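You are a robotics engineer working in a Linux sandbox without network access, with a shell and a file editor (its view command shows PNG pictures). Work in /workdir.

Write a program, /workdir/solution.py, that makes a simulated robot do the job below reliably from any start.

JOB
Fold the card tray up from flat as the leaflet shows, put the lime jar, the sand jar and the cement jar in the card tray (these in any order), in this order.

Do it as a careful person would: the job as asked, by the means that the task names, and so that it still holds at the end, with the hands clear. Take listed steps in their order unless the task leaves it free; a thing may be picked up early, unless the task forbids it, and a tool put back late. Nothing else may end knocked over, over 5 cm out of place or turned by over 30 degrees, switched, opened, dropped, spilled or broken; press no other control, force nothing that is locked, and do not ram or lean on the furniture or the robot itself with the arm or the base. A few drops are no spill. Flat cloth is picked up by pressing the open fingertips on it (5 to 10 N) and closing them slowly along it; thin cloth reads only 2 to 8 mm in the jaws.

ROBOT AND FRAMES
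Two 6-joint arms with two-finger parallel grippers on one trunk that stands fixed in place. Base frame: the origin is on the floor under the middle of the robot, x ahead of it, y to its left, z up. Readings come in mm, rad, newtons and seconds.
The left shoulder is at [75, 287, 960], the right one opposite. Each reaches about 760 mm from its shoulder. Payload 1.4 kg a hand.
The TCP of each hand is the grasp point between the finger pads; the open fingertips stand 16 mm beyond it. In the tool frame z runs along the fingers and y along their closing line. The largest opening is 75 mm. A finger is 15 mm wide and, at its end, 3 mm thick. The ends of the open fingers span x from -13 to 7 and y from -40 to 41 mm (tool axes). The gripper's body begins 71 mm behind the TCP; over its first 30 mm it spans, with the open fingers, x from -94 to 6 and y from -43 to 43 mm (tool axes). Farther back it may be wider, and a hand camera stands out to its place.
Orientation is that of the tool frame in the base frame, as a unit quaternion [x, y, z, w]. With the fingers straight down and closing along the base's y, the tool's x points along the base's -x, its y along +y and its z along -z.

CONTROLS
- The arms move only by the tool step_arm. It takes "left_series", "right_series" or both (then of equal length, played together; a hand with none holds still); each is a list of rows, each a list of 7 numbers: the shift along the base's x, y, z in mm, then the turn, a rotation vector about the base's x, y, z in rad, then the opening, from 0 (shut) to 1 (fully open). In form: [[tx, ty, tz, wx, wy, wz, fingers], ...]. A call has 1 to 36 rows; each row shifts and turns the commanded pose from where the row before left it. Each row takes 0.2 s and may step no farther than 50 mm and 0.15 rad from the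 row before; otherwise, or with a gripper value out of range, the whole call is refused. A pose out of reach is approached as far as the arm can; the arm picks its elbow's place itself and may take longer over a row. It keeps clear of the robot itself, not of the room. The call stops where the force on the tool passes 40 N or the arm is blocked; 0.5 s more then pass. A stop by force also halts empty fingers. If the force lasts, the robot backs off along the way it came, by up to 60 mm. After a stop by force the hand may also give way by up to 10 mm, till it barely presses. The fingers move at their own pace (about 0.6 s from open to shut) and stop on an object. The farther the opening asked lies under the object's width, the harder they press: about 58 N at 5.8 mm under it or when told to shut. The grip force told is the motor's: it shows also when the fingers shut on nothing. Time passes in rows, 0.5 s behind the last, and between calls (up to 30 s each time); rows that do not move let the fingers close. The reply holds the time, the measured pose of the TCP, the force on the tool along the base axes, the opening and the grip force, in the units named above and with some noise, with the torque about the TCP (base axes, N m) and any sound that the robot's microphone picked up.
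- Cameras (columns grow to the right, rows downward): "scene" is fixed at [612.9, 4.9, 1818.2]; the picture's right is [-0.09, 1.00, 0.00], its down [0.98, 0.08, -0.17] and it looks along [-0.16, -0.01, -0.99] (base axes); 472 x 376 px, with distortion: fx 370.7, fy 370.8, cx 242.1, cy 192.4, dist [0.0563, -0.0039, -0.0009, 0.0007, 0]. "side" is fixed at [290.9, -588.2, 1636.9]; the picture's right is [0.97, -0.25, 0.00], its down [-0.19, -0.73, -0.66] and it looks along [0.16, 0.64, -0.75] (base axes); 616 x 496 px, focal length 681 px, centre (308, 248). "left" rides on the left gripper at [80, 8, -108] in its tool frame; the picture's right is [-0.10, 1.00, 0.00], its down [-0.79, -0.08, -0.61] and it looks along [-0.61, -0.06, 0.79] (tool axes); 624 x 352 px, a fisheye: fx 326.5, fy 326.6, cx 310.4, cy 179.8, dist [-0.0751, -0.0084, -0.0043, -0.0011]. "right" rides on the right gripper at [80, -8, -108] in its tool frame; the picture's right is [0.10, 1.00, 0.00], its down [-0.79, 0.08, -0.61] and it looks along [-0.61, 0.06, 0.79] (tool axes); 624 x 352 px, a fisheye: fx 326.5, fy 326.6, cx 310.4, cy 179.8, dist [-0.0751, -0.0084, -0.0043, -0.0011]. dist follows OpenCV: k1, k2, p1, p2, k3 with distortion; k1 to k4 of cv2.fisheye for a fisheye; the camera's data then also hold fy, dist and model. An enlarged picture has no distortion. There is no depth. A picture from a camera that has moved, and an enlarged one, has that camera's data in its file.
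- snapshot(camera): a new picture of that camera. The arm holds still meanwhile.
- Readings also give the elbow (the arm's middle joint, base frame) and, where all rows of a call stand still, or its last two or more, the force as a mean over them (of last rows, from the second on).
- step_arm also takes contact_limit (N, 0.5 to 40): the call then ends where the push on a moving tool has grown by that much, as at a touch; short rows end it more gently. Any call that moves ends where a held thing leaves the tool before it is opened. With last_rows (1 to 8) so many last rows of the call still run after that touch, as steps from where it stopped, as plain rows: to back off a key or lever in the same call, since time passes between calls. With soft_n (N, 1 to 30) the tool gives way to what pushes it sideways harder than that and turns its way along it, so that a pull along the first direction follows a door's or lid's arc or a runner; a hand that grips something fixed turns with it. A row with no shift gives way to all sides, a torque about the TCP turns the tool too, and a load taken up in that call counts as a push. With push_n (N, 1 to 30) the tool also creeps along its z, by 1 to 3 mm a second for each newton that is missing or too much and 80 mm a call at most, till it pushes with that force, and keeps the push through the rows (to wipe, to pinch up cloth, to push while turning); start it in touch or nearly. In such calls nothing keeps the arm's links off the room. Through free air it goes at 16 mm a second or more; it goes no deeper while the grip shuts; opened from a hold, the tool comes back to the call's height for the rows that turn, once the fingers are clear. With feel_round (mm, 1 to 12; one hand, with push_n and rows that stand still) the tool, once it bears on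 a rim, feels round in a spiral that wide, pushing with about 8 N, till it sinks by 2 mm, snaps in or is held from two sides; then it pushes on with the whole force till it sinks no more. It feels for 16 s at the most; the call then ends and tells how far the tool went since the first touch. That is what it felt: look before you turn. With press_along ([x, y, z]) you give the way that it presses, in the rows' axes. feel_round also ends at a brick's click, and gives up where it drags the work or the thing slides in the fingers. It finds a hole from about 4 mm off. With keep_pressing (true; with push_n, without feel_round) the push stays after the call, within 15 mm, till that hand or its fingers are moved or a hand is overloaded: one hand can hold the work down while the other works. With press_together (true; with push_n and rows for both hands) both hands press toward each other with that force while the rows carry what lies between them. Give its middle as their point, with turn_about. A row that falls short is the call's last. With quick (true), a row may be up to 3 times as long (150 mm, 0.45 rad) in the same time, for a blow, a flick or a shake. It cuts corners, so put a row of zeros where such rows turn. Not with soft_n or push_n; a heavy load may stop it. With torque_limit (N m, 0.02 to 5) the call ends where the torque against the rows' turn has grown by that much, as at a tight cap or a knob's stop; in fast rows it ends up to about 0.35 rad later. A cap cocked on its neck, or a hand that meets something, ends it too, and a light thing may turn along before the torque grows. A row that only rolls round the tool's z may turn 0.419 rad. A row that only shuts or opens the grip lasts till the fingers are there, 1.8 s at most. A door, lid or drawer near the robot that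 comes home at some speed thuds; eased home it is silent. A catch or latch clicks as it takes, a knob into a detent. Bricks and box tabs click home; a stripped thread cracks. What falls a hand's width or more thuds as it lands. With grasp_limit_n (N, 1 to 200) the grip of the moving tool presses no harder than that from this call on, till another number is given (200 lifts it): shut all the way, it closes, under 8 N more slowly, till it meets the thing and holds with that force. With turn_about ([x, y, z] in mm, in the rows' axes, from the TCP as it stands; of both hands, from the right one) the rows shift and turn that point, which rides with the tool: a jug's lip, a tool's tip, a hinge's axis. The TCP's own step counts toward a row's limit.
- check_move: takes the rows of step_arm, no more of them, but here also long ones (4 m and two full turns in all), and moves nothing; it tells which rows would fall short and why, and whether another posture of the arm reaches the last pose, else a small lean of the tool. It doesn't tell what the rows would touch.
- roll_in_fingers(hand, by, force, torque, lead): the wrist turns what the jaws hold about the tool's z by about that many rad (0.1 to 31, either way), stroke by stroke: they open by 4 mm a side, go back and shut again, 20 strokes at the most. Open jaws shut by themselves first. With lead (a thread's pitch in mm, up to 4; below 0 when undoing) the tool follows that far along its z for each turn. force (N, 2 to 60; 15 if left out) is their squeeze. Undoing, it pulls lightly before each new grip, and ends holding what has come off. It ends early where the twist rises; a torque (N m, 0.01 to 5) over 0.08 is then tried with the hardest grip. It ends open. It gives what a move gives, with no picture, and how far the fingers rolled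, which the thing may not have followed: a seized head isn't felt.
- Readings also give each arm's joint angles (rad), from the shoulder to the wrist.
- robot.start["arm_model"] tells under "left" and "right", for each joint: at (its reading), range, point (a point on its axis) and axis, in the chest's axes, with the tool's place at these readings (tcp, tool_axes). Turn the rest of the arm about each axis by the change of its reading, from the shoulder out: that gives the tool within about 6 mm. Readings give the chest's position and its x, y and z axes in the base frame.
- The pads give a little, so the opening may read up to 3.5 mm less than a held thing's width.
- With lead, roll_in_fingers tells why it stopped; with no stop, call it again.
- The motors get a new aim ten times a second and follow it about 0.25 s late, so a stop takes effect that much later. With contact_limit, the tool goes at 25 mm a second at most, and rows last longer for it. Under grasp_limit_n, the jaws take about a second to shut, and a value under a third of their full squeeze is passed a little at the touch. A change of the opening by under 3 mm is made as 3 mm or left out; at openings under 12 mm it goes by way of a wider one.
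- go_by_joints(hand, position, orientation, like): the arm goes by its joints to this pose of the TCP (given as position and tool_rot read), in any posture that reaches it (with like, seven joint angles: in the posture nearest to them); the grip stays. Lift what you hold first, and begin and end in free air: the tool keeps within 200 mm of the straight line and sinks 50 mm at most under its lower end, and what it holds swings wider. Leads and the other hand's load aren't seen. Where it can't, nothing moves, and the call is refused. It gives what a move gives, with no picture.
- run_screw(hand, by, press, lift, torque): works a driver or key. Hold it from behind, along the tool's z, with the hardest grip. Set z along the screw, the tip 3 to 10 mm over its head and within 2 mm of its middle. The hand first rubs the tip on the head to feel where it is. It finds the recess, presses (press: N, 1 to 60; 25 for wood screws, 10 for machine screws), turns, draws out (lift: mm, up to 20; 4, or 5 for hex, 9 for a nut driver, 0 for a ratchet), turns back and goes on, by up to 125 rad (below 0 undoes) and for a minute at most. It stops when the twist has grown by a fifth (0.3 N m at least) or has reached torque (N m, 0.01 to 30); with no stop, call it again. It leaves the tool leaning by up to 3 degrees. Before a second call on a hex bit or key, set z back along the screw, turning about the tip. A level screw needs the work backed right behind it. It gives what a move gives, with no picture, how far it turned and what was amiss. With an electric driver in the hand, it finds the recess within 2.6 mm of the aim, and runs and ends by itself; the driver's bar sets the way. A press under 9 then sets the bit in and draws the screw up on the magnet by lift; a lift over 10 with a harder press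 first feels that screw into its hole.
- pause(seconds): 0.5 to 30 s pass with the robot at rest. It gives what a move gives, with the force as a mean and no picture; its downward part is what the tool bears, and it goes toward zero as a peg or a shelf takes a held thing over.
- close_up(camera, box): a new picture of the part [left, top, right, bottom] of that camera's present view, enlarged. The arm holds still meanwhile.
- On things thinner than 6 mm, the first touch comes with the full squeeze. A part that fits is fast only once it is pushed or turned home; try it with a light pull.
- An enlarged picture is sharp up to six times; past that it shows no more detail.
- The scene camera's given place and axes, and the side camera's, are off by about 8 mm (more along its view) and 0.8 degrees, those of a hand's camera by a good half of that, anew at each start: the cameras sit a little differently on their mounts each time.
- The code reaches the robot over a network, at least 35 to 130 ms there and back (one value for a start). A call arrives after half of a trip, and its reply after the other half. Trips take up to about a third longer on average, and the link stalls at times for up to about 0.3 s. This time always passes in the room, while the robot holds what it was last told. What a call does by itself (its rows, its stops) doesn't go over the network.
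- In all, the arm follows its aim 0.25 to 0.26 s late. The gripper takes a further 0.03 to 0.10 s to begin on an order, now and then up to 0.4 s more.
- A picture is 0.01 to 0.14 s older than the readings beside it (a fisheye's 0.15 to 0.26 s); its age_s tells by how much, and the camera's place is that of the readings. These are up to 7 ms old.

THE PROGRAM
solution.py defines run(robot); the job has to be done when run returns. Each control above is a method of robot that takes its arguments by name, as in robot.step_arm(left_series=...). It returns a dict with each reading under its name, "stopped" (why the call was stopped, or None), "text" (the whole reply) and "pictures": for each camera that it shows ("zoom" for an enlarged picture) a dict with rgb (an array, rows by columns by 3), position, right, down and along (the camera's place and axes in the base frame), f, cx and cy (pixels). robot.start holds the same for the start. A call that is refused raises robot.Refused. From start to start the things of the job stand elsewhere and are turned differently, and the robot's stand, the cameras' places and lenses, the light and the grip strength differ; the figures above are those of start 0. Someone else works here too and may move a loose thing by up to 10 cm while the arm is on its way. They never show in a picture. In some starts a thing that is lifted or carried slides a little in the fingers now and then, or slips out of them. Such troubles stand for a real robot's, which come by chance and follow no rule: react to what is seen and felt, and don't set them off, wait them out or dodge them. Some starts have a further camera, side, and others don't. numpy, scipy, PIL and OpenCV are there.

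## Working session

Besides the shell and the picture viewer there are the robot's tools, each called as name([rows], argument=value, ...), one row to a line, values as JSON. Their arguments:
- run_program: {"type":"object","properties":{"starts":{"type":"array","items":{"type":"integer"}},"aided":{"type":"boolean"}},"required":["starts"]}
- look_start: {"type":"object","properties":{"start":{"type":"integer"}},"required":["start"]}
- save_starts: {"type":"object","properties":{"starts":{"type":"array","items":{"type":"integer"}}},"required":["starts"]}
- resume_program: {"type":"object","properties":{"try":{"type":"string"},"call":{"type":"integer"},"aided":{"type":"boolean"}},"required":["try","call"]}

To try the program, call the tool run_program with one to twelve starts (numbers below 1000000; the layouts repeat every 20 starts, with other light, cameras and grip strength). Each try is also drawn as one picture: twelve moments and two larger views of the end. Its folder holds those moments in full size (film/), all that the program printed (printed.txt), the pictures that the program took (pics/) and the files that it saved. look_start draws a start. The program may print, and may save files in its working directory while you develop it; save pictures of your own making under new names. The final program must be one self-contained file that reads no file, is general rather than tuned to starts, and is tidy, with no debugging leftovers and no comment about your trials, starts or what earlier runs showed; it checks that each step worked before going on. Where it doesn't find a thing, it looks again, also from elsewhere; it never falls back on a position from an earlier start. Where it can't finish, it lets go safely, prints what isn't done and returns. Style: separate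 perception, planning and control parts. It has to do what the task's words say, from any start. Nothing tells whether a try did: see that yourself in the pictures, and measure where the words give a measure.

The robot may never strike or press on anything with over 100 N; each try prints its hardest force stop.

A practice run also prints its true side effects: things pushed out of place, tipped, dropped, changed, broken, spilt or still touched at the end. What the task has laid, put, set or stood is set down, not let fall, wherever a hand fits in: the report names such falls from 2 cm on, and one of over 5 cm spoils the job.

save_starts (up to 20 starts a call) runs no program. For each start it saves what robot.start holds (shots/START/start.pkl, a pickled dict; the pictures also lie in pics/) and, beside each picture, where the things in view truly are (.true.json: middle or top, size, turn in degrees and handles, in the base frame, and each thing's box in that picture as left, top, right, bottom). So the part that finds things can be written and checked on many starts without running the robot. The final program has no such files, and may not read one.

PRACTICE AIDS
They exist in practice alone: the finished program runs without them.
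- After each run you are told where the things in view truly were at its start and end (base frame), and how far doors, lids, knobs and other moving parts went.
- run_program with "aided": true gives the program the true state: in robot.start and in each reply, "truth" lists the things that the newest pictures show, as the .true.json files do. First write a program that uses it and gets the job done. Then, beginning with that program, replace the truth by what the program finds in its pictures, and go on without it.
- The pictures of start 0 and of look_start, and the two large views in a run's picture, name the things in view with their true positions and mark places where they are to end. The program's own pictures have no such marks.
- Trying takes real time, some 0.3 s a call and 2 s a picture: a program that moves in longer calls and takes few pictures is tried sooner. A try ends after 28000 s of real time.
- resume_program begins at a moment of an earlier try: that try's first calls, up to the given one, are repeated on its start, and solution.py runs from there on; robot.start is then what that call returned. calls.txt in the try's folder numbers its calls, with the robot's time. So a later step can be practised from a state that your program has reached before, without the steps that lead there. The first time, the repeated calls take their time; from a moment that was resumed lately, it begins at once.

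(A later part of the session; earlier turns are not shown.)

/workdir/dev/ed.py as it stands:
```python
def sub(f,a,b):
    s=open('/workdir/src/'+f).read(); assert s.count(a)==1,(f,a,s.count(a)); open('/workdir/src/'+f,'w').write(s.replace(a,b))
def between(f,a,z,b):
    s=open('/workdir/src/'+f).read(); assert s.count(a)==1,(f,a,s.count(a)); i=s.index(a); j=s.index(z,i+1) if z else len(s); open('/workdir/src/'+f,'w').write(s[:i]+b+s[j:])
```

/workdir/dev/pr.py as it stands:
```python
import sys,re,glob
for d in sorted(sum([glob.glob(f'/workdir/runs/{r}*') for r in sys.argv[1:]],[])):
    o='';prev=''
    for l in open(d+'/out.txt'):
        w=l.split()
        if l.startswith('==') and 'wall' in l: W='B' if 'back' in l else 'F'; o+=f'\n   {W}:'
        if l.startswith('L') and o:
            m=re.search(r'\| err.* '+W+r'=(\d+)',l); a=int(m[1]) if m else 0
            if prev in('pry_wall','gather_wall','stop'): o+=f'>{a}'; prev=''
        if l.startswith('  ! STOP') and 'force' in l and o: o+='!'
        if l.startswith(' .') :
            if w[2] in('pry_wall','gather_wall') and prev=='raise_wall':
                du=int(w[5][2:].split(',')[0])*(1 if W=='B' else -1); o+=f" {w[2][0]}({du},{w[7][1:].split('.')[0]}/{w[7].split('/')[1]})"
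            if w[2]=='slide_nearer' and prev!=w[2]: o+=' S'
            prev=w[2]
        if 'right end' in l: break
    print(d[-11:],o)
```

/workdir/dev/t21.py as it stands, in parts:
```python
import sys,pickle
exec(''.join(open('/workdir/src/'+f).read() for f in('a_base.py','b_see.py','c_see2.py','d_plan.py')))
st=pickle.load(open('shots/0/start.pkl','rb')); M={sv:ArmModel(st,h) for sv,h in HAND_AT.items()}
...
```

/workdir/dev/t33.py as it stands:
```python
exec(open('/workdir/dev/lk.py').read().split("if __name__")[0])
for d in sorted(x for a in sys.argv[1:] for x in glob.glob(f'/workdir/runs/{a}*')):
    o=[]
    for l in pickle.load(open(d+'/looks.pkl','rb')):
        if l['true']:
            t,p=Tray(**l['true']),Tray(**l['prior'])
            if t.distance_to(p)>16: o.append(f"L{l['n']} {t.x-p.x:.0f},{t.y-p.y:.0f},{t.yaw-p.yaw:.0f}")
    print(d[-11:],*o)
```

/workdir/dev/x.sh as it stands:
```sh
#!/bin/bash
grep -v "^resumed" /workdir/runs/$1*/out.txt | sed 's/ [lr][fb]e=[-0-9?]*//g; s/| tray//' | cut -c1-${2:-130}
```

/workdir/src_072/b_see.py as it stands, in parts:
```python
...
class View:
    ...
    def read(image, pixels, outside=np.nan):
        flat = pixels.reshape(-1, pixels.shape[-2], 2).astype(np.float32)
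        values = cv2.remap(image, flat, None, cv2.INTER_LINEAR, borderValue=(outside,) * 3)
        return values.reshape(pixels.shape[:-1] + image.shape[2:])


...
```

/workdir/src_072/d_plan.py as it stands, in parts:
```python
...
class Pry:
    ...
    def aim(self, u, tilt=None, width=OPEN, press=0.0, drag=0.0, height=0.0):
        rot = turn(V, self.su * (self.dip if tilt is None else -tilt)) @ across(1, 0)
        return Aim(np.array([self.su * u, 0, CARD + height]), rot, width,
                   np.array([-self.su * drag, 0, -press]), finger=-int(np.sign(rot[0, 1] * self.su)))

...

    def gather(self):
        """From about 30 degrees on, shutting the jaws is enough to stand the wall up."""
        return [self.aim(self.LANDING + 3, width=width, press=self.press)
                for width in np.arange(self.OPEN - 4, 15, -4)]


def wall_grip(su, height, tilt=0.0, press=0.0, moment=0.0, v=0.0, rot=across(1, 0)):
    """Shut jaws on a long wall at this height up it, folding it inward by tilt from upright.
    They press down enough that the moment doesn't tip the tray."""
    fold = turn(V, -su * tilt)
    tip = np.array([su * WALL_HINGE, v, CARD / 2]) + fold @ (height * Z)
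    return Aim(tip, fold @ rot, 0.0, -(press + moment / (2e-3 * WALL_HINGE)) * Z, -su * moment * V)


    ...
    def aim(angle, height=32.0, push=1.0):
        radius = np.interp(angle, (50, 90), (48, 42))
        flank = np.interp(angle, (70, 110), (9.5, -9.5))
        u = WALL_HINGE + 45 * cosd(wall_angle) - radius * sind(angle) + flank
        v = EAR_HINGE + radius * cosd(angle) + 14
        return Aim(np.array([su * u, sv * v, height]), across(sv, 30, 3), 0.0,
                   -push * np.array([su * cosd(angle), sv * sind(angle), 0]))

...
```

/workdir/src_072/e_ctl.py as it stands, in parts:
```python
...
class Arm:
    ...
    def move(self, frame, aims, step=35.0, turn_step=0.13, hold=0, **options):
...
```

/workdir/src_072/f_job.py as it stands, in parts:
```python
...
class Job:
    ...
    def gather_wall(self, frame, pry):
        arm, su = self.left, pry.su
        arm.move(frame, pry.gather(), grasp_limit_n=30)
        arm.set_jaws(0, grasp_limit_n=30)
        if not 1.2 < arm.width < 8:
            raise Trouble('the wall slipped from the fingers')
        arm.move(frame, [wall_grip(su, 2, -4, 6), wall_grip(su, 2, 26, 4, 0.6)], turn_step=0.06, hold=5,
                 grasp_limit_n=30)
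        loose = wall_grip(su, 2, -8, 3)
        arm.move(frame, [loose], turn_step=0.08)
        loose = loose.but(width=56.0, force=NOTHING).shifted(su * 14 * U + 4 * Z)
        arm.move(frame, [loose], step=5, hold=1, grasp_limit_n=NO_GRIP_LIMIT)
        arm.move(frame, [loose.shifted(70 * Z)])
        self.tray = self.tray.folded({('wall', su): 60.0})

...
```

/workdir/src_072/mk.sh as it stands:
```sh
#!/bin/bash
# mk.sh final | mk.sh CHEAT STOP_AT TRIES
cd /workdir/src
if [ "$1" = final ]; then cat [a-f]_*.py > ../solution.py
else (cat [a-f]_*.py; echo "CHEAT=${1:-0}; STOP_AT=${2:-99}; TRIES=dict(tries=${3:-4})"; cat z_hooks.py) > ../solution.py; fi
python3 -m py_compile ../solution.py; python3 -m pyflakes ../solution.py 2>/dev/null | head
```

run_program(starts=[107,108,109,110,113,116,118,100], aided=true)

```text
start 107: the program ran to its end; ended at 763 s after 458 calls; force stops 0; side effects: none; picture: runs/074_start107/film.png
truly, at the start (base frame, mm): card tray middle [303.0, 123.0, 741.0], turned -94.0 degrees; lime jar middle [248.0, -192.0, 777.0], turned -91.0 degrees; card tray inside top [307.0, 123.0, 743.0], turned -94.0 degrees; sand jar middle [330.0, -194.0, 777.0], turned -91.0 degrees; cement jar middle [412.0, -196.0, 777.0], turned -91.0 degrees; jar tray middle [330.0, -194.0, 745.0], turned -91.0 degrees; card tray back wall middle [399.0, 117.0, 741.0], turned to 0.0 degrees (shut 90.0, open 0.0); card tray front wall middle [208.0, 129.0, 741.0], turned to 0.0 degrees (shut 90.0, open 0.0); card tray right inner wall middle [290.0, -78.0, 741.0], turned to 0.0 degrees (shut 90.0, open 0.0); card tray right outer wall middle [294.0, -14.0, 741.0], turned to 0.0 degrees (shut 90.0, open 0.0); card tray right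 wall top middle [292.0, -46.0, 741.0], turned to 0.0 degrees (shut 90.0, open 0.0); card tray right back ear middle [389.0, -17.0, 741.0], turned to 0.0 degrees (shut 90.0, open 0.0); card tray left outer wall middle [312.0, 261.0, 741.0], turned to 0.0 degrees (shut 90.0, open 0.0); card tray right front ear middle [201.0, -5.0, 741.0], turned to 0.0 degrees (shut 90.0, open 0.0); card tray left back ear middle [406.0, 252.0, 741.0], turned to 0.0 degrees (shut 90.0, open 0.0); card tray left front ear middle [218.0, 264.0, 741.0], turned to 0.0 degrees (shut 90.0, open 0.0)
truly, at the end (base frame, mm): card tray middle [387.0, 60.0, 741.0], turned -90.0 degrees; lime jar middle [382.0, 11.0, 776.0], turned -90.0 degrees; card tray inside top [391.0, 60.0, 743.0], turned -90.0 degrees; sand jar middle [403.0, 60.0, 776.0], turned -46.0 degrees; cement jar middle [381.0, 110.0, 776.0], turned -45.0 degrees; jar tray middle [330.0, -194.0, 745.0], turned -91.0 degrees; card tray left wall top middle [386.0, 165.0, 800.0], turned to 80.5 degrees (shut 90.0, open 0.0); card tray left front ear middle [350.0, 164.0, 769.0], turned to 89.6 degrees (shut 90.0, open 0.0); card tray left outer wall middle [386.0, 168.0, 771.0], turned to 89.6 degrees (shut 90.0, open 0.0); card tray left inner wall middle [386.0, 161.0, 772.0], turned to 98.7 degrees (shut 90.0, open 0.0); card tray left back ear middle [423.0, 165.0, 770.0], turned to 89.6 degrees (shut 90.0, open 0.0); card tray right wall top middle [388.0, -46.0, 800.0], turned to 81.9 degrees (shut 90.0, open 0.0); card tray right front ear middle [351.0, -46.0, 769.0], turned to 89.6 degrees (shut 90.0, open 0.0); card tray right outer wall middle [388.0, -49.0, 771.0], turned to 89.6 degrees (shut 90.0, open 0.0)
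truly, parts that move: card tray back wall turns from 90 (shut) to 0 (open) degrees: 0 at the start, 0 to 153.9 on the way, 89.3 at the end; card tray front wall turns from 90 (shut) to 0 (open) degrees: 0 at the start, 0 to 128.3 on the way, 90.1 at the end; card tray right inner wall turns from 90 (shut) to 0 (open) degrees: 0 at the start, -0.1 to 109.3 on the way, 97.3 at the end; card tray right outer wall turns from 90 (shut) to 0 (open) degrees: 0 at the start, 0 to 91.3 on the way, 89.6 at the end; card tray right wall top turns from 90 (shut) to 0 (open) degrees: 0 at the start, -0.1 to 91.5 on the way, 81.9 at the end; card tray right back ear turns from 90 (shut) to 0 (open) degrees: 0 at the start, -47.8 to 145.6 on the way, 89.6 at the end; card tray left outer wall turns from 90 (shut) to 0 (open) degrees: 0 at the start, -0.4 to 90.4 on the way, 89.6 at the end; card tray right front ear turns from 90 (shut) to 0 (open) degrees: 0 at the start, 0 to 145.7 on the way, 89.6 at the end

start 108: the program ran to its end; ended at 762 s after 464 calls; force stops 2, the hardest at 40 N; side effects: none; picture: runs/074_start108/film.png
truly, at the start (base frame, mm): card tray middle [365.0, 180.0, 741.0], turned -90.0 degrees; lime jar middle [323.0, -140.0, 777.0], turned -90.0 degrees; card tray inside top [369.0, 180.0, 743.0], turned -90.0 degrees; sand jar middle [405.0, -140.0, 777.0], turned -90.0 degrees; cement jar middle [487.0, -140.0, 777.0], turned -90.0 degrees; card tray front wall middle [269.0, 180.0, 741.0], turned to 0.0 degrees (shut 90.0, open 0.0); jar tray middle [405.0, -140.0, 745.0], turned -90.0 degrees; card tray back wall middle [461.0, 180.0, 741.0], turned to 0.0 degrees (shut 90.0, open 0.0); card tray right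 inner wall middle [365.0, -22.0, 741.0], turned to 0.0 degrees (shut 90.0, open 0.0); card tray right outer wall middle [365.0, 43.0, 741.0], turned to 0.0 degrees (shut 90.0, open 0.0); card tray left outer wall middle [365.0, 318.0, 741.0], turned to 0.0 degrees (shut 90.0, open 0.0); card tray right wall top middle [365.0, 10.0, 741.0], turned to 0.0 degrees (shut 90.0, open 0.0); card tray right front ear middle [271.0, 45.0, 741.0], turned to 0.0 degrees (shut 90.0, open 0.0); card tray left front ear middle [271.0, 315.0, 741.0], turned to 0.0 degrees (shut 90.0, open 0.0); card tray right back ear middle [459.0, 46.0, 741.0], turned to 0.0 degrees (shut 90.0, open 0.0); card tray left back ear middle [459.0, 315.0, 741.0], turned to 0.0 degrees (shut 90.0, open 0.0)
truly, at the end (base frame, mm): card tray middle [391.0, 60.0, 741.0], turned -91.0 degrees; lime jar middle [407.0, 60.0, 776.0], turned -45.0 degrees; card tray inside top [395.0, 60.0, 743.0], turned -91.0 degrees; sand jar middle [384.0, 103.0, 776.0], turned -45.0 degrees; cement jar middle [385.0, 8.0, 776.0], turned -45.0 degrees; card tray left wall top middle [392.0, 165.0, 800.0], turned to 79.8 degrees (shut 90.0, open 0.0); card tray left front ear middle [356.0, 166.0, 769.0], turned to 89.6 degrees (shut 90.0, open 0.0); card tray left outer wall middle [392.0, 168.0, 771.0], turned to 89.6 degrees (shut 90.0, open 0.0); jar tray middle [405.0, -140.0, 745.0], turned -90.0 degrees; card tray left inner wall middle [392.0, 161.0, 772.0], turned to 99.4 degrees (shut 90.0, open 0.0); card tray left back ear middle [429.0, 164.0, 770.0], turned to 89.6 degrees (shut 90.0, open 0.0); card tray right wall top middle [389.0, -45.0, 800.0], turned to 86.1 degrees (shut 90.0, open 0.0); card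 tray right front ear middle [352.0, -45.0, 769.0], turned to 89.6 degrees (shut 90.0, open 0.0); card tray right outer wall middle [389.0, -49.0, 771.0], turned to 89.5 degrees (shut 90.0, open 0.0)
truly, parts that move: card tray front wall turns from 90 (shut) to 0 (open) degrees: 0 at the start, 0 to 133.3 on the way, 90.5 at the end; card tray back wall turns from 90 (shut) to 0 (open) degrees: 0 at the start, 0 to 154.7 on the way, 89.3 at the end; card tray right inner wall turns from 90 (shut) to 0 (open) degrees: 0 at the start, -0.1 to 93.8 on the way, 93.2 at the end; card tray right outer wall turns from 90 (shut) to 0 (open) degrees: 0 at the start, 0 to 91.4 on the way, 89.5 at the end; card tray left outer wall turns from 90 (shut) to 0 (open) degrees: 0 at the start, 0 to 90.4 on the way, 89.6 at the end; card tray right wall top turns from 90 (shut) to 0 (open) degrees: 0 at the start, -0.1 to 98.8 on the way, 86.1 at the end; card tray right front ear turns from 90 (shut) to 0 (open) degrees: 0 at the start, -0.1 to 148 on the way, 89.6 at the end; card tray left front ear turns from 90 (shut) to 0 (open) degrees: 0 at the start, -0.1 to 143 on the way, 89.6 at the end

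start 109: the program ran to its end; ended at 833 s after 488 calls; force stops 2, the hardest at 40 N; side effects: none; picture: runs/074_start109/film.png
truly, at the start (base frame, mm): card tray middle [365.0, 230.0, 741.0], turned -90.0 degrees; lime jar middle [278.0, -105.0, 777.0], turned -88.0 degrees; card tray inside top [369.0, 230.0, 743.0], turned -90.0 degrees; sand jar middle [360.0, -103.0, 777.0], turned -88.0 degrees; cement jar middle [442.0, -100.0, 777.0], turned -88.0 degrees; card tray front wall middle [269.0, 230.0, 741.0], turned to 0.0 degrees (shut 90.0, open 0.0); card tray right outer wall middle [365.0, 93.0, 741.0], turned to 0.0 degrees (shut 90.0, open 0.0); card tray back wall middle [461.0, 230.0, 741.0], turned to 0.0 degrees (shut 90.0, open 0.0); card tray right front ear middle [271.0, 95.0, 741.0], turned to 0.0 degrees (shut 90.0, open 0.0); card tray right wall top middle [365.0, 60.0, 741.0], turned to 0.0 degrees (shut 90.0, open 0.0); card tray right back ear middle [459.0, 96.0, 741.0], turned to 0.0 degrees (shut 90.0, open 0.0); card tray left outer wall middle [365.0, 368.0, 741.0], turned to 0.0 degrees (shut 90.0, open 0.0); card tray right inner wall middle [365.0, 28.0, 741.0], turned to 0.0 degrees (shut 90.0, open 0.0); card tray left front ear middle [271.0, 365.0, 741.0], turned to 0.0 degrees (shut 90.0, open 0.0); card tray left back ear middle [459.0, 365.0, 741.0], turned to 0.0 degrees (shut 90.0, open 0.0); card tray left wall top middle [365.0, 400.0, 741.0], turned to 0.0 degrees (shut 90.0, open 0.0)
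truly, at the end (base frame, mm): card tray middle [388.0, 94.0, 741.0], turned -89.0 degrees; lime jar middle [384.0, 47.0, 776.0], turned -43.0 degrees; sand jar middle [384.0, 145.0, 776.0], turned -43.0 degrees; cement jar middle [405.0, 95.0, 776.0], turned -42.0 degrees; card tray left wall top middle [387.0, 199.0, 800.0], turned to 82.0 degrees (shut 90.0, open 0.0); card tray left front ear middle [351.0, 199.0, 769.0], turned to 89.6 degrees (shut 90.0, open 0.0); card tray left outer wall middle [387.0, 203.0, 771.0], turned to 89.6 degrees (shut 90.0, open 0.0); card tray left inner wall middle [387.0, 196.0, 772.0], turned to 97.2 degrees (shut 90.0, open 0.0); card tray left back ear middle [424.0, 200.0, 770.0], turned to 89.6 degrees (shut 90.0, open 0.0); jar tray middle [360.0, -103.0, 745.0], turned -88.0 degrees; card tray leaflet middle [669.0, 381.0, 873.0], turned -90.0 degrees; card tray front wall middle [322.0, 94.0, 771.0], turned to 90.1 degrees (shut 90.0, open 0.0)
truly, parts that move: card tray front wall turns from 90 (shut) to 0 (open) degrees: 0 at the start, 0 to 136 on the way, 90.1 at the end; card tray right outer wall turns from 90 (shut) to 0 (open) degrees: 0 at the start, 0 to 91.6 on the way, 89.6 at the end; card tray back wall turns from 90 (shut) to 0 (open) degrees: 0 at the start, 0 to 148.7 on the way, 89.4 at the end; card tray right front ear turns from 90 (shut) to 0 (open) degrees: 0 at the start, -2 to 149.2 on the way, 89.6 at the end; card tray right wall top turns from 90 (shut) to 0 (open) degrees: 0 at the start, -0.1 to 81.8 on the way, 81.5 at the end; card tray right back ear turns from 90 (shut) to 0 (open) degrees: 0 at the start, -28 to 148.1 on the way, 89.6 at the end; card tray left outer wall turns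 from 90 (shut) to 0 (open) degrees: 0 at the start, 0 to 90.5 on the way, 89.6 at the end; card tray right inner wall turns from 90 (shut) to 0 (open) degrees: 0 at the start, 0 to 98.4 on the way, 97.7 at the end

start 110: the program ran to its end; ended at 1016 s after 647 calls; force stops 16, the hardest at 40 N; side effects: none; picture: runs/074_start110/film.png
truly, at the start (base frame, mm): card tray middle [315.0, 130.0, 741.0], turned -90.0 degrees; lime jar middle [517.0, -206.0, 777.0], turned 109.0 degrees; card tray inside top [319.0, 130.0, 743.0], turned -90.0 degrees; sand jar middle [439.0, -232.0, 777.0], turned 109.0 degrees; cement jar middle [362.0, -258.0, 777.0], turned 109.0 degrees; jar tray middle [439.0, -232.0, 745.0], turned 109.0 degrees; card tray right inner wall middle [315.0, -72.0, 741.0], turned to 0.0 degrees (shut 90.0, open 0.0); card tray front wall middle [219.0, 130.0, 741.0], turned to 0.0 degrees (shut 90.0, open 0.0); card tray back wall middle [411.0, 130.0, 741.0], turned to 0.0 degrees (shut 90.0, open 0.0); card tray right wall top middle [315.0, -40.0, 741.0], turned to 0.0 degrees (shut 90.0, open 0.0); card tray right outer wall middle [315.0, -8.0, 741.0], turned to 0.0 degrees (shut 90.0, open 0.0); card tray left outer wall middle [315.0, 268.0, 741.0], turned to 0.0 degrees (shut 90.0, open 0.0); card tray right front ear middle [221.0, -5.0, 741.0], turned to 0.0 degrees (shut 90.0, open 0.0); card tray right back ear middle [409.0, -5.0, 741.0], turned to 0.0 degrees (shut 90.0, open 0.0); card tray left front ear middle [221.0, 265.0, 741.0], turned to 0.0 degrees (shut 90.0, open 0.0); card tray left back ear middle [409.0, 265.0, 741.0], turned to 0.0 degrees (shut 90.0, open 0.0)
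truly, at the end (base frame, mm): card tray middle [393.0, 59.0, 741.0], turned -88.0 degrees; lime jar middle [383.0, 107.0, 776.0], turned 154.0 degrees; card tray inside top [397.0, 59.0, 743.0], turned -88.0 degrees; sand jar middle [409.0, 59.0, 776.0], turned 152.0 degrees; cement jar middle [385.0, 6.0, 776.0], turned 154.0 degrees; jar tray middle [439.0, -232.0, 745.0], turned 109.0 degrees; card tray left wall top middle [390.0, 164.0, 800.0], turned to 82.1 degrees (shut 90.0, open 0.0); card tray left front ear middle [354.0, 163.0, 769.0], turned to 89.6 degrees (shut 90.0, open 0.0); card tray left outer wall middle [390.0, 168.0, 771.0], turned to 89.6 degrees (shut 90.0, open 0.0); card tray left inner wall middle [390.0, 161.0, 772.0], turned to 97.1 degrees (shut 90.0, open 0.0); card tray left back ear middle [427.0, 165.0, 770.0], turned to 89.6 degrees (shut 90.0, open 0.0); card tray right wall top middle [396.0, -46.0, 800.0], turned to 80.5 degrees (shut 90.0, open 0.0); card tray right front ear middle [360.0, -47.0, 769.0], turned to 89.6 degrees (shut 90.0, open 0.0); card tray leaflet middle [623.0, 267.0, 873.0], turned -82.0 degrees; card tray right outer wall middle [396.0, -49.0, 771.0], turned to 89.6 degrees (shut 90.0, open 0.0)
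truly, parts that move: card tray right inner wall turns from 90 (shut) to 0 (open) degrees: 0 at the start, -0.2 to 99.8 on the way, 98.7 at the end; card tray front wall turns from 90 (shut) to 0 (open) degrees: 0 at the start, 0 to 127.1 on the way, 90 at the end; card tray back wall turns from 90 (shut) to 0 (open) degrees: 0 at the start, 0 to 153.8 on the way, 89.3 at the end; card tray right wall top turns from 90 (shut) to 0 (open) degrees: 0 at the start, -0.2 to 95.5 on the way, 80.5 at the end; card tray right outer wall turns from 90 (shut) to 0 (open) degrees: 0 at the start, 0 to 91.1 on the way, 89.6 at the end; card tray left outer wall turns from 90 (shut) to 0 (open) degrees: 0 at the start, 0 to 90.4 on the way, 89.6 at the end; card tray right front ear turns from 90 (shut) to 0 (open) degrees: 0 at the start, -0.1 to 144.7 on the way, 89.6 at the end; card tray right back ear turns from 90 (shut) to 0 (open) degrees: 0 at the start, -47.1 to 146.4 on the way, 89.6 at the end

start 113: the program ran to its end; ended at 812 s after 490 calls; force stops 1, the hardest at 40 N; side effects: none; picture: runs/074_start113/film.png
truly, at the start (base frame, mm): card tray middle [415.0, 230.0, 741.0], turned -90.0 degrees; lime jar middle [426.0, -168.0, 777.0], turned -72.0 degrees; card tray inside top [419.0, 230.0, 743.0], turned -90.0 degrees; sand jar middle [504.0, -142.0, 777.0], turned -71.0 degrees; cement jar middle [582.0, -116.0, 777.0], turned -71.0 degrees; card tray right front ear middle [321.0, 95.0, 741.0], turned to 0.0 degrees (shut 90.0, open 0.0); card tray front wall middle [319.0, 230.0, 741.0], turned to 0.0 degrees (shut 90.0, open 0.0); jar tray middle [504.0, -142.0, 745.0], turned -72.0 degrees; card tray right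 inner wall middle [415.0, 28.0, 741.0], turned to 0.0 degrees (shut 90.0, open 0.0); card tray right outer wall middle [415.0, 92.0, 741.0], turned to 0.0 degrees (shut 90.0, open 0.0); card tray right wall top middle [415.0, 60.0, 741.0], turned to 0.0 degrees (shut 90.0, open 0.0); card tray left front ear middle [321.0, 365.0, 741.0], turned to 0.0 degrees (shut 90.0, open 0.0); card tray right back ear middle [509.0, 95.0, 741.0], turned to 0.0 degrees (shut 90.0, open 0.0); card tray back wall middle [511.0, 230.0, 741.0], turned to 0.0 degrees (shut 90.0, open 0.0); card tray left outer wall middle [415.0, 368.0, 741.0], turned to 0.0 degrees (shut 90.0, open 0.0); card tray left wall top middle [415.0, 400.0, 741.0], turned to 0.0 degrees (shut 90.0, open 0.0)
truly, at the end (base frame, mm): card tray middle [387.0, 64.0, 741.0], turned -90.0 degrees; lime jar middle [383.0, 110.0, 776.0], turned -26.0 degrees; card tray inside top [391.0, 64.0, 743.0], turned -90.0 degrees; sand jar middle [403.0, 58.0, 776.0], turned -26.0 degrees; cement jar middle [384.0, 8.0, 776.0], turned -26.0 degrees; card tray left wall top middle [387.0, 169.0, 800.0], turned to 82.9 degrees (shut 90.0, open 0.0); card tray left front ear middle [350.0, 169.0, 769.0], turned to 89.6 degrees (shut 90.0, open 0.0); card tray left outer wall middle [387.0, 172.0, 771.0], turned to 89.6 degrees (shut 90.0, open 0.0); card tray left inner wall middle [387.0, 165.0, 772.0], turned to 96.3 degrees (shut 90.0, open 0.0); card tray left back ear middle [424.0, 169.0, 770.0], turned to 89.6 degrees (shut 90.0, open 0.0); card tray right wall top middle [388.0, -42.0, 800.0], turned to 80.1 degrees (shut 90.0, open 0.0); jar tray middle [504.0, -142.0, 745.0], turned -71.0 degrees; card tray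 right front ear middle [351.0, -42.0, 769.0], turned to 89.6 degrees (shut 90.0, open 0.0)
truly, parts that move: card tray right front ear turns from 90 (shut) to 0 (open) degrees: 0 at the start, 0 to 147.5 on the way, 89.6 at the end; card tray front wall turns from 90 (shut) to 0 (open) degrees: 0 at the start, 0 to 125.6 on the way, 90.2 at the end; card tray right inner wall turns from 90 (shut) to 0 (open) degrees: 0 at the start, -0.1 to 100.3 on the way, 99.1 at the end; card tray right outer wall turns from 90 (shut) to 0 (open) degrees: 0 at the start, 0 to 91.3 on the way, 89.6 at the end; card tray right wall top turns from 90 (shut) to 0 (open) degrees: 0 at the start, -0.1 to 80.1 on the way, 80.1 at the end; card tray left front ear turns from 90 (shut) to 0 (open) degrees: 0 at the start, 0 to 144 on the way, 89.6 at the end; card tray right back ear turns from 90 (shut) to 0 (open) degrees: 0 at the start, -43.1 to 146.2 on the way, 89.6 at the end; card tray back wall turns from 90 (shut) to 0 (open) degrees: 0 at the start, 0 to 152.8 on the way, 89.3 at the end

start 116: the program ran to its end; ended at 930 s after 566 calls; force stops 10, the hardest at 40 N; side effects: none; picture: runs/074_start116/film.png
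truly, at the start (base frame, mm): card tray middle [415.0, 130.0, 741.0], turned -90.0 degrees; lime jar middle [417.0, -229.0, 777.0], turned -79.0 degrees; card tray inside top [419.0, 130.0, 743.0], turned -90.0 degrees; sand jar middle [498.0, -213.0, 777.0], turned -79.0 degrees; cement jar middle [579.0, -198.0, 777.0], turned -79.0 degrees; card tray front wall middle [319.0, 130.0, 741.0], turned to 0.0 degrees (shut 90.0, open 0.0); card tray right front ear middle [321.0, -5.0, 741.0], turned to 0.0 degrees (shut 90.0, open 0.0); card tray right outer wall middle [415.0, -8.0, 741.0], turned to 0.0 degrees (shut 90.0, open 0.0); card tray left front ear middle [321.0, 265.0, 741.0], turned to 0.0 degrees (shut 90.0, open 0.0); card tray right wall top middle [415.0, -40.0, 741.0], turned to 0.0 degrees (shut 90.0, open 0.0); card tray left outer wall middle [415.0, 268.0, 741.0], turned to 0.0 degrees (shut 90.0, open 0.0); card tray back wall middle [511.0, 130.0, 741.0], turned to 0.0 degrees (shut 90.0, open 0.0); card tray right inner wall middle [415.0, -72.0, 741.0], turned to 0.0 degrees (shut 90.0, open 0.0); card tray left wall top middle [415.0, 300.0, 741.0], turned to 0.0 degrees (shut 90.0, open 0.0); card tray right back ear middle [509.0, -5.0, 741.0], turned to 0.0 degrees (shut 90.0, open 0.0); card tray left inner wall middle [415.0, 332.0, 741.0], turned to 0.0 degrees (shut 90.0, open 0.0)
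truly, at the end (base frame, mm): card tray middle [389.0, 64.0, 741.0], turned -90.0 degrees; lime jar middle [384.0, 111.0, 776.0], turned -34.0 degrees; card tray inside top [393.0, 64.0, 743.0], turned -90.0 degrees; sand jar middle [408.0, 61.0, 776.0], turned -34.0 degrees; cement jar middle [386.0, 14.0, 776.0], turned -34.0 degrees; card tray left wall top middle [389.0, 170.0, 800.0], turned to 81.4 degrees (shut 90.0, open 0.0); card tray left front ear middle [352.0, 169.0, 769.0], turned to 89.6 degrees (shut 90.0, open 0.0); jar tray middle [498.0, -213.0, 745.0], turned -79.0 degrees; card tray left outer wall middle [389.0, 173.0, 771.0], turned to 89.6 degrees (shut 90.0, open 0.0); card tray left inner wall middle [389.0, 166.0, 772.0], turned to 97.8 degrees (shut 90.0, open 0.0); card tray left back ear middle [426.0, 170.0, 770.0], turned to 89.6 degrees (shut 90.0, open 0.0); card tray right wall top middle [390.0, -41.0, 800.0], turned to 81.8 degrees (shut 90.0, open 0.0); card tray right front ear middle [353.0, -41.0, 769.0], turned to 89.6 degrees (shut 90.0, open 0.0); card tray right outer wall middle [390.0, -44.0, 771.0], turned to 89.6 degrees (shut 90.0, open 0.0)
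truly, parts that move: card tray front wall turns from 90 (shut) to 0 (open) degrees: 0 at the start, 0 to 133.1 on the way, 90.2 at the end; card tray right front ear turns from 90 (shut) to 0 (open) degrees: 0 at the start, -0.1 to 148.9 on the way, 89.6 at the end; card tray right outer wall turns from 90 (shut) to 0 (open) degrees: 0 at the start, 0 to 91.6 on the way, 89.6 at the end; card tray left front ear turns from 90 (shut) to 0 (open) degrees: 0 at the start, -0.1 to 143.2 on the way, 89.6 at the end; card tray right wall top turns from 90 (shut) to 0 (open) degrees: 0 at the start, -0.1 to 82.2 on the way, 81.8 at the end; card tray left outer wall turns from 90 (shut) to 0 (open) degrees: 0 at the start, 0 to 90.5 on the way, 89.6 at the end; card tray back wall turns from 90 (shut) to 0 (open) degrees: 0 at the start, 0 to 153.1 on the way, 89.3 at the end; card tray right inner wall turns from 90 (shut) to 0 (open) degrees: 0 at the start, -0.1 to 110.4 on the way, 97.4 at the end

start 118: the program ran to its end; ended at 866 s after 545 calls; force stops 1, the hardest at 40 N; side effects: jar lime was dropped, not set down; lime jar was let fall 9 cm into its place; picture: runs/074_start118/film.png
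truly, at the start (base frame, mm): card tray middle [314.0, 124.0, 741.0], turned -87.0 degrees; lime jar middle [331.0, -201.0, 777.0], turned -89.0 degrees; card tray inside top [318.0, 124.0, 743.0], turned -87.0 degrees; sand jar middle [413.0, -200.0, 777.0], turned -89.0 degrees; cement jar middle [495.0, -199.0, 777.0], turned -89.0 degrees; jar tray middle [413.0, -200.0, 745.0], turned -89.0 degrees; card tray front wall middle [218.0, 119.0, 741.0], turned to 0.0 degrees (shut 90.0, open 0.0); card tray back wall middle [409.0, 130.0, 741.0], turned to 0.0 degrees (shut 90.0, open 0.0); card tray right outer wall middle [322.0, -13.0, 741.0], turned to 0.0 degrees (shut 90.0, open 0.0); card tray left outer wall middle [306.0, 261.0, 741.0], turned to 0.0 degrees (shut 90.0, open 0.0); card tray right inner wall middle [325.0, -77.0, 741.0], turned to 0.0 degrees (shut 90.0, open 0.0); card tray right front ear middle [227.0, -16.0, 741.0], turned to 0.0 degrees (shut 90.0, open 0.0); card tray left front ear middle [212.0, 253.0, 741.0], turned to 0.0 degrees (shut 90.0, open 0.0); card tray right back ear middle [416.0, -5.0, 741.0], turned to 0.0 degrees (shut 90.0, open 0.0); card tray left back ear middle [400.0, 264.0, 741.0], turned to 0.0 degrees (shut 90.0, open 0.0); card tray right wall top middle [324.0, -45.0, 741.0], turned to 0.0 degrees (shut 90.0, open 0.0)
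truly, at the end (base frame, mm): card tray middle [388.0, 61.0, 741.0], turned -91.0 degrees; lime jar middle [372.0, -88.0, 762.0], turned -1.0 degrees; card tray inside top [392.0, 61.0, 743.0], turned -91.0 degrees; sand jar middle [380.0, 109.0, 776.0], turned -46.0 degrees; cement jar middle [401.0, 65.0, 776.0], turned -44.0 degrees; jar tray middle [413.0, -200.0, 745.0], turned -89.0 degrees; card tray left wall top middle [390.0, 167.0, 800.0], turned to 81.0 degrees (shut 90.0, open 0.0); card tray left front ear middle [353.0, 167.0, 769.0], turned to 89.6 degrees (shut 90.0, open 0.0); card tray left outer wall middle [390.0, 170.0, 771.0], turned to 89.6 degrees (shut 90.0, open 0.0); card tray left inner wall middle [389.0, 163.0, 772.0], turned to 98.2 degrees (shut 90.0, open 0.0); card tray left back ear middle [427.0, 166.0, 770.0], turned to 89.6 degrees (shut 90.0, open 0.0); card tray right wall top middle [387.0, -44.0, 800.0], turned to 82.2 degrees (shut 90.0, open 0.0); card tray right front ear middle [350.0, -43.0, 769.0], turned to 89.6 degrees (shut 90.0, open 0.0)
truly, parts that move: card tray front wall turns from 90 (shut) to 0 (open) degrees: 0 at the start, 0 to 130.2 on the way, 90.4 at the end; card tray back wall turns from 90 (shut) to 0 (open) degrees: 0 at the start, 0 to 153.1 on the way, 89.3 at the end; card tray right outer wall turns from 90 (shut) to 0 (open) degrees: 0 at the start, 0 to 91.4 on the way, 89.6 at the end; card tray left outer wall turns from 90 (shut) to 0 (open) degrees: 0 at the start, 0 to 90.5 on the way, 89.6 at the end; card tray right inner wall turns from 90 (shut) to 0 (open) degrees: 0 at the start, 0 to 104.3 on the way, 97 at the end; card tray right front ear turns from 90 (shut) to 0 (open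) degrees: 0 at the start, 0 to 147.7 on the way, 89.6 at the end; card tray left front ear turns from 90 (shut) to 0 (open) degrees: 0 at the start, 0 to 148.9 on the way, 89.6 at the end; card tray right back ear turns from 90 (shut) to 0 (open) degrees: 0 at the start, -44.6 to 145.6 on the way, 89.6 at the end

start 100: the program ran to its end; ended at 732 s after 442 calls; force stops 0; side effects: none; picture: runs/074_start100/film.png
truly, at the start (base frame, mm): card tray middle [418.0, 129.0, 741.0], turned -87.0 degrees; lime jar middle [477.0, -166.0, 777.0], turned -102.0 degrees; card tray inside top [422.0, 129.0, 743.0], turned -87.0 degrees; sand jar middle [557.0, -183.0, 777.0], turned -102.0 degrees; cement jar middle [637.0, -199.0, 777.0], turned -102.0 degrees; card tray front wall middle [322.0, 124.0, 741.0], turned to 0.0 degrees (shut 90.0, open 0.0); card tray left front ear middle [317.0, 258.0, 741.0], turned to 0.0 degrees (shut 90.0, open 0.0); card tray left outer wall middle [411.0, 266.0, 741.0], turned to 0.0 degrees (shut 90.0, open 0.0); card tray left wall top middle [409.0, 298.0, 741.0], turned to 0.0 degrees (shut 90.0, open 0.0); card tray back wall middle [513.0, 134.0, 741.0], turned to 0.0 degrees (shut 90.0, open 0.0); card tray left inner wall middle [407.0, 330.0, 741.0], turned to 0.0 degrees (shut 90.0, open 0.0); card tray left back ear middle [505.0, 268.0, 741.0], turned to 0.0 degrees (shut 90.0, open 0.0); card tray right front ear middle [331.0, -11.0, 741.0], turned to 0.0 degrees (shut 90.0, open 0.0); card tray right outer wall middle [425.0, -9.0, 741.0], turned to 0.0 degrees (shut 90.0, open 0.0); card tray right wall top middle [427.0, -41.0, 741.0], turned to 0.0 degrees (shut 90.0, open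 0.0); card tray right back ear middle [519.0, -1.0, 741.0], turned to 0.0 degrees (shut 90.0, open 0.0)
truly, at the end (base frame, mm): card tray middle [383.0, 60.0, 741.0], turned -91.0 degrees; lime jar middle [379.0, 108.0, 776.0], turned -102.0 degrees; card tray inside top [387.0, 60.0, 743.0], turned -91.0 degrees; sand jar middle [398.0, 61.0, 776.0], turned -56.0 degrees; cement jar middle [376.0, 9.0, 776.0], turned -56.0 degrees; card tray left wall top middle [384.0, 165.0, 800.0], turned to 83.8 degrees (shut 90.0, open 0.0); card tray left front ear middle [348.0, 166.0, 769.0], turned to 89.6 degrees (shut 90.0, open 0.0); card tray left outer wall middle [384.0, 169.0, 771.0], turned to 89.5 degrees (shut 90.0, open 0.0); card tray left inner wall middle [384.0, 161.0, 772.0], turned to 95.4 degrees (shut 90.0, open 0.0); card tray left back ear middle [421.0, 165.0, 770.0], turned to 89.6 degrees (shut 90.0, open 0.0); card tray right wall top middle [381.0, -45.0, 800.0], turned to 81.9 degrees (shut 90.0, open 0.0); card tray right front ear middle [345.0, -45.0, 769.0], turned to 89.6 degrees (shut 90.0, open 0.0); card tray right outer wall middle [381.0, -48.0, 771.0], turned to 89.6 degrees (shut 90.0, open 0.0)
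truly, parts that move: card tray front wall turns from 90 (shut) to 0 (open) degrees: 0 at the start, 0 to 130.8 on the way, 90.5 at the end; card tray left front ear turns from 90 (shut) to 0 (open) degrees: 0 at the start, 0 to 149.4 on the way, 89.6 at the end; card tray left outer wall turns from 90 (shut) to 0 (open) degrees: 0 at the start, 0 to 90.4 on the way, 89.5 at the end; card tray left wall top turns from 90 (shut) to 0 (open) degrees: 0 at the start, -0.1 to 84.2 on the way, 83.8 at the end; card tray back wall turns from 90 (shut) to 0 (open) degrees: 0 at the start, 0 to 152.7 on the way, 89.4 at the end; card tray left inner wall turns from 90 (shut) to 0 (open) degrees: 0 at the start, -0.1 to 96.2 on the way, 95.4 at the end; card tray left back ear turns from 90 (shut) to 0 (open) degrees: 0 at the start, -43.3 to 146.9 on the way, 89.6 at the end; card tray right front ear turns from 90 (shut) to 0 (open) degrees: 0 at the start, 0 to 140.9 on the way, 89.6 at the end
```

```bash
cd /workdir && bash dev/o.sh 074 | grep -v "raising a wall: stopped" | tr '\n' ' ' | sed 's/-- /\n/g; s/\[0 the blank\] \[[0-9]* left arm\] \[[0-9]* right arm\] \[[0-9]* the table\] spots [^ ]* [^ ]* [^ ]*//g; s/heard: //g; s/STOP[0-9]* glide;/g/g; s/STOP[0-9]* force;/F/g; s/  */ /g' | cut -c1-800; echo; python3 dev/t33.py 074 | awk 'NF>1'; python3 dev/pr.py 074_start110 074_start116 | cut -c1-700;  awk '/put the jars/{p=1} p' runs/074_start118/out.txt | sed 's/| tray.*//; s/ F=.*//' | cut -c1-150 | grep -A12 -B9 "STOP"
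```

```text
074_start100 [97 back wall] g [166 front wall] [220 right end] g 272 click, click; g [279 left end] 336 click, click; [343 the tray] L397 [-3.4, -5.6, -0.4] ; L426 [-3.0, -6.0, -0.3] ; DONE 442 731.5 
074_start107 [95 back wall] g [162 front wall] g [228 right end] g g g g 287 click, click; [293 left end] g 349 click, click; [356 the tray] L381 [-2.3, -5.9, -0.1] ; L409 [-2.4, -6.5, -0.2] ; L438 [-1.7, -6.4, -0.1] ; J 453 sand None; DONE 458 762.5 
074_start108 [95 back wall] [160 front wall] F F g [244 right end] 296 click, click; [303 left end] g 358 click, click; g [366 the tray] DONE 464 761.4 
074_start109 [102 back wall] g [167 front wall] F F g [253 right end] g 304 click, click; g [311 left end] g 372 click, click; [379 the tray] L403 [-1.2, -6.6, -0.4] ; L434 [-0.3, -7.2, -0.3] ; J 449 sand None; L469 [-0.5, -7.2, -0.3] ; J 483 sand None; DONE 488 833.1 
074_start110 [100 back wall] F g [177 front wall] F F F F F F F F F F F ## 326 fold up the front wall: the wall does not come up F F F F [403 right end] 453 click, click; [460 left end] g g g 519 click, click; [525 the tray] g ## 576 put the jars in the tray: stopped in row 6 (right hand): the held thing left the tool; the commanded po L633 [-3.7, -5.6, -0.3] ; DONE 647 1016.1 
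074_start113 [95 back wall] F [170 front wall] [264 right end] g 317 click, click; g [324 left end] g 379 click, click; g g [387 the tray] L471 [-2.3, -6.1, 0.3] ; J 485 sand None; DONE 490 811.5 
074_start116 [99 back wall] g [169 front wall] F F F F F F F F F F g ## 319 fold up the front wall: the wall does not come up [345 right end] g g 400 click, click; [406 left end] g 460 click, click; g [468 the tray] DONE 566 929.5 
074_start118 [100 back wall] [166 front wall] F g [240 right end] g g 301 click, click; [307 left end] g g 364 click, click; g [371 the tray] g ## 420 put the jars in the tray: stopped in row 9 (right hand): the held thing left the tool; the commanded po J 429 lime None; J 434 lime None; J 440 lime None; J 445 lime None; J 475 lime None; J 482 lime None; J 489 lime None; J 495 lime None; ## 495 put the jars in the tray: not all the jars are seen standing in the tray J 505 lime None; J 510 lime None; J 515 lime None; J 520 lime None; ## 520 put the jars in the tray: not all the jars are seen standing in the tray J 527 lime None; J 532 lime None; J 538 lime None; J 543 lime None; ## 543 put the jars in the tray: not all the jars are seen standing in the tray FAILED put the jars in the tray 

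74_start110 
   B: p(3,63/13)>11 p(5,60/15)>23! p(0,51/0)>23 p(7,50/14)>34 g(5,16/3)>60
   F:! p(0,64/0)>0 p(2,56/12)>13 p(2,55/15)>26 p(2,50/8)>37! g(0,32/3)>37! g(0,26/3)>37! g(0,30/3)>37! g(0,30/2)>37! g(0,26/3)>37! g(0,32/2)>37! g(0,32/2)>37! g(0,25/3)>37! g(0,25/3)>37! g(0,34/2)>37! g(0,34/2)>37! g(0,25/3)>37! g(0,34/2)>37! g(0,30/2)>37 g(7,17/3)>58
74_start116 
   B: p(5,62/15)>7 p(8,57/13)>22 p(7,50/15)>34 g(10,16/3)>60
   F: p(4,55/11)>13 p(3,54/13)>27 p(2,49/14)>38! g(0,28/2)>38! g(0,37/2)>38! g(0,37/1)>38! g(0,33/1)>38! g(0,28/2)>38! g(0,34/2)>38! g(0,21/3)>38! g(0,37/2)>38! g(0,37/2)>38! g(0,38/2)>38 g(6,16/3)>60
 . 400 set_jar_down r [-5,60,122] d[1,4,5] F[1,1,2] w63.7/0 
L 407 [386,62,0]
 . 411 take_jar r [-63,-276,118] d[1,1,0] F[3,2,0] w69.8/0 
J 413 lime [334,-200,743] [-0.6  1.5 -1.1]
 . 414 take_jar r [-55,-267,80] d[0,-1,0] F[0,1,-1] w69.8/0 
J 416 lime [334,-200,744] [-0.6  0.9  0.2]
 . 417 take_jar r [-48,-262,46] d[0,-1,-1] F[0,1,-1] w69.8/0 
 . 418 take_jar r [-50,-262,45] d[-2,-1,-1] F[0,1,-1] w43.8/53 
 . 419 move_jar r [-48,-262,131] d[0,-1,-1] F[2,0,4] w43.8/53 
  ! STOP 420 stopped in row 9 (right hand): the held thing left the tool; the commanded pose is now the measured one
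 . 420 move_jar r [2,-62,132] d[0,0,0] F[0,-1,0] w0.0/41 
## 420 put the jars in the tray: stopped in row 9 (right hand): the held thing left the tool; the commanded pose is now the measured one
L 427 [385,61,0]
L 428 [386,61,0]
J 429 lime None 
 . 430 views_of_table r [-3,-232,230] d[1,-1,0] F[2,3,1] w74.9/0 
 . 433 views_of_table r [-113,-481,244] d[0,0,-1] F[2,-2,2] w74.9/0 
J 434 lime None 
 . 435 views_of_table r [86,-229,231] d[1,1,1] F[1,1,-2] w74.9/0 
 . 438 views_of_table r [-112,-482,246] d[1,0,1] F[5,-3,3] w74.9/0 
J 440 lime None 
 . 441 views_of_table r [-85,-121,231] d[1,0,1] F[3,4,3] w74.9/0 
```

```bash
cd /workdir && awk '/== .* front wall/{p=1} /== .* right end/{p=0} p' runs/074_start110/out.txt | sed 's/ [lr][fb]e=[-0-9?]*//g; s/| tray//; s/ B=[0-9?]*//g' | cut -c1-110 | awk '$2>=216 && $2<=242 || $3>=216 && $3<=242|| $2>=362 && $2<=380' | grep -v "^##"; grep -h -A3 "passed its limit" runs/074_start110/calls.txt | head -8 | cut -c1-400; ls runs/074_start110; grep "gather_wall" runs/07[24]*/out.txt | awk '$9 ~ /^w1[5-9]/ || $8 ~ /^w1[5-9]/ {print $5,$6,$7,$8}' | tr '\n' ';' | cut -c1-1500
```

```text
 . 216 raise_wall l [-60,2,15] d[-1,2,-2] F[0,-1,-2] w69.9/0  [2,0,0,0] F=26
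 . 218 raise_wall l [-59,-3,8] d[0,-3,5] F[-3,0,-18] w69.6/0  [2,0,0,0] F=26
 . 219 pry_wall l [-69,-2,6] d[-2,-2,3] F[4,-1,-17] w50.0/8  [-2,0,-1,0] F=27
 . 221 pry_wall l [-68,0,8] d[-1,0,5] F[1,1,-13] w44.8/11  [-2,0,0,0] F=71
 . 222 pry_wall l [-67,-1,7] d[0,-1,4] F[-3,1,-6] w69.6/0  [0,0,0,0] F=37
 . 223 pry_wall l [-67,-1,7] d[0,-1,4] F[-2,1,-6] w69.6/0  [0,0,0,0] F=37
 . 224 pry_wall l [-69,1,11] d[-2,1,-1] F[-1,0,1] w69.9/0  [0,0,-1,0] F=37
L 227 [396,164,0] F=37 | err [-2.5  0.6  0.6] F=37
 . 228 raise_wall l [-58,0,16] d[1,0,-1] F[-2,0,-1] w69.9/0  [2,-1,-1,0] F=37
 . 230 raise_wall l [-59,-1,8] d[0,-1,5] F[-4,0,-16] w69.6/0  [2,-1,-1,0] F=37
  ! STOP 231 stopped in row 9 (left hand): the force on the tool passed its limit at 40 N (the readings are fr
 . 231 gather_wall l [-86,2,5] d[0,0,0] F[-2,2,0] w32.6/3  [-4,0,-1,0] F=52
L 237 [394,162,0] F=36 | err [-1.7  0.4 -0.3] F=37
 . 238 raise_wall l [-60,0,16] d[-1,0,-1] F[1,-2,-1] w70.3/0  [2,0,0,0] F=37
 . 240 raise_wall l [-59,-2,8] d[0,-2,5] F[-3,0,-19] w69.9/0  [2,0,0,0] F=37
  ! STOP 241 stopped in row 11 (left hand): the force on the tool passed its limit at 40 N (the readings are f
 . 241 gather_wall l [-84,1,5] d[0,0,0] F[-1,0,0] w26.3/3  [-4,0,-1,0] F=59
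L 367 [407,154,-2] F=37 | err [-2.3  1.   0.1] F=37
 . 368 raise_wall l [-59,1,16] d[0,1,-1] F[0,0,-3] w69.9/0  [2,-1,0,0] F=37
 . 370 raise_wall l [-59,0,7] d[0,0,4] F[-1,-1,-18] w69.6/0  [2,-1,0,0] F=37
 . 371 gather_wall l [-85,1,5] d[0,0,0] F[-1,0,0] w30.3/2  [-4,-1,0,0] F=55
L 377 [406,153,-2] F=37 | err [-1.8  0.3 -0. ] F=37
 . 378 raise_wall l [-60,1,15] d[-1,1,-2] F[-1,0,-1] w69.9/0  [2,0,0,0] F=37
 . 380 raise_wall l [-58,-1,8] d[1,-1,5] F[-3,0,-17] w69.6/0  [2,0,0,0] F=37
cal_l.pkl
cal_r.pkl
calls.txt
ck.pkl
film
film.png
looks.pkl
out.txt
pics
printed.txt
solution.py
l [68,-1,6] d[6,-1,3] F[0,-1,-1];l [-65,-1,6] d[-3,-1,3] F[0,0,-1];l [71,-1,8] d[9,-1,5] F[-1,0,0];l [72,-1,8] d[10,-1,5] F[-1,0,-1];l [-68,0,8] d[-6,0,5] F[-1,1,-1];l [70,-4,6] d[8,-4,3] F[-4,2,-14];l [-69,-1,4] d[-7,-1,1] F[4,0,-15];l [72,1,8] d[10,1,5] F[-1,0,-1];l [-69,1,5] d[-7,1,2] F[-1,1,-1];l [73,-3,8] d[11,-3,5] F[-1,-1,0];l [-67,0,8] d[-5,0,5] F[0,0,-2];l [73,-2,7] d[11,-2,4] F[0,0,-2];l [-78,0,6] d[0,0,0] F[-1,1,-1];l [-69,0,6] d[-7,0,3] F[6,0,-20];l [72,-2,9] d[10,-2,6] F[-1,1,-1];l [-66,0,6] d[-4,0,3] F[0,0,-1];l [71,-3,7] d[9,-3,4] F[-1,0,-1];l [71,-1,7] d[9,-1,4] F[-1,-1,-1];l [-67,0,8] d[-5,0,5] F[0,-1,0];l [72,-5,4] d[10,-5,1] F[-4,2,-14];l [-67,1,8] d[-5,1,5] F[0,0,-1];l [73,-1,7] d[11,-1,4] F[0,0,-2];l [-68,-1,7] d[-6,-1,4] F[0,0,0];l [67,-3,9] d[5,-3,6] F[-1,0,0];l [-69,0,6] d[-7,0,3] F[3,1,-15];l [72,-3,7] d[10,-3,4] F[-1,1,-14];l [-69,-1,4] d[-7,-1,1] F[5,1,-16];l [72,-1,8] d[10,-1,5] F[0,0,0];l [-68,0,5] d[-6,0,2] F[0,0,-1];l [71,-3,4] d[9,-3,1] F[-3,-1,-13];l [-67,0,6] d[-5,0,3] F[0,0,0];
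```

```bash
cd /workdir && python3 - <<'E'
exec(open('dev/ed.py').read())
between('d_plan.py',"    def gather(self):","def wall_grip(",'''    def gather(self, start, press):
        """From about 30 degrees on, shutting the jaws is enough to stand the wall up."""
        return [self.aim(self.LANDING + 3, width=width, press=np.interp(width, (50, 62), (press, self.press)))
                for width in np.linspace(max(start - 4, 18), 18, 1 + int(abs(start - 20) / 4))]


''')
sub('f_job.py',"""        arm.move(frame, pry.gather(), grasp_limit_n=30)
""","""        try:
            arm.move(frame, pry.gather(pry.OPEN, 6), grasp_limit_n=30)
        except Stopped:
            arm.move(frame, pry.gather(arm.width, 3), grasp_limit_n=30)
""")
E
bash src/mk.sh 0 6 4
```

```text
(no output)
```

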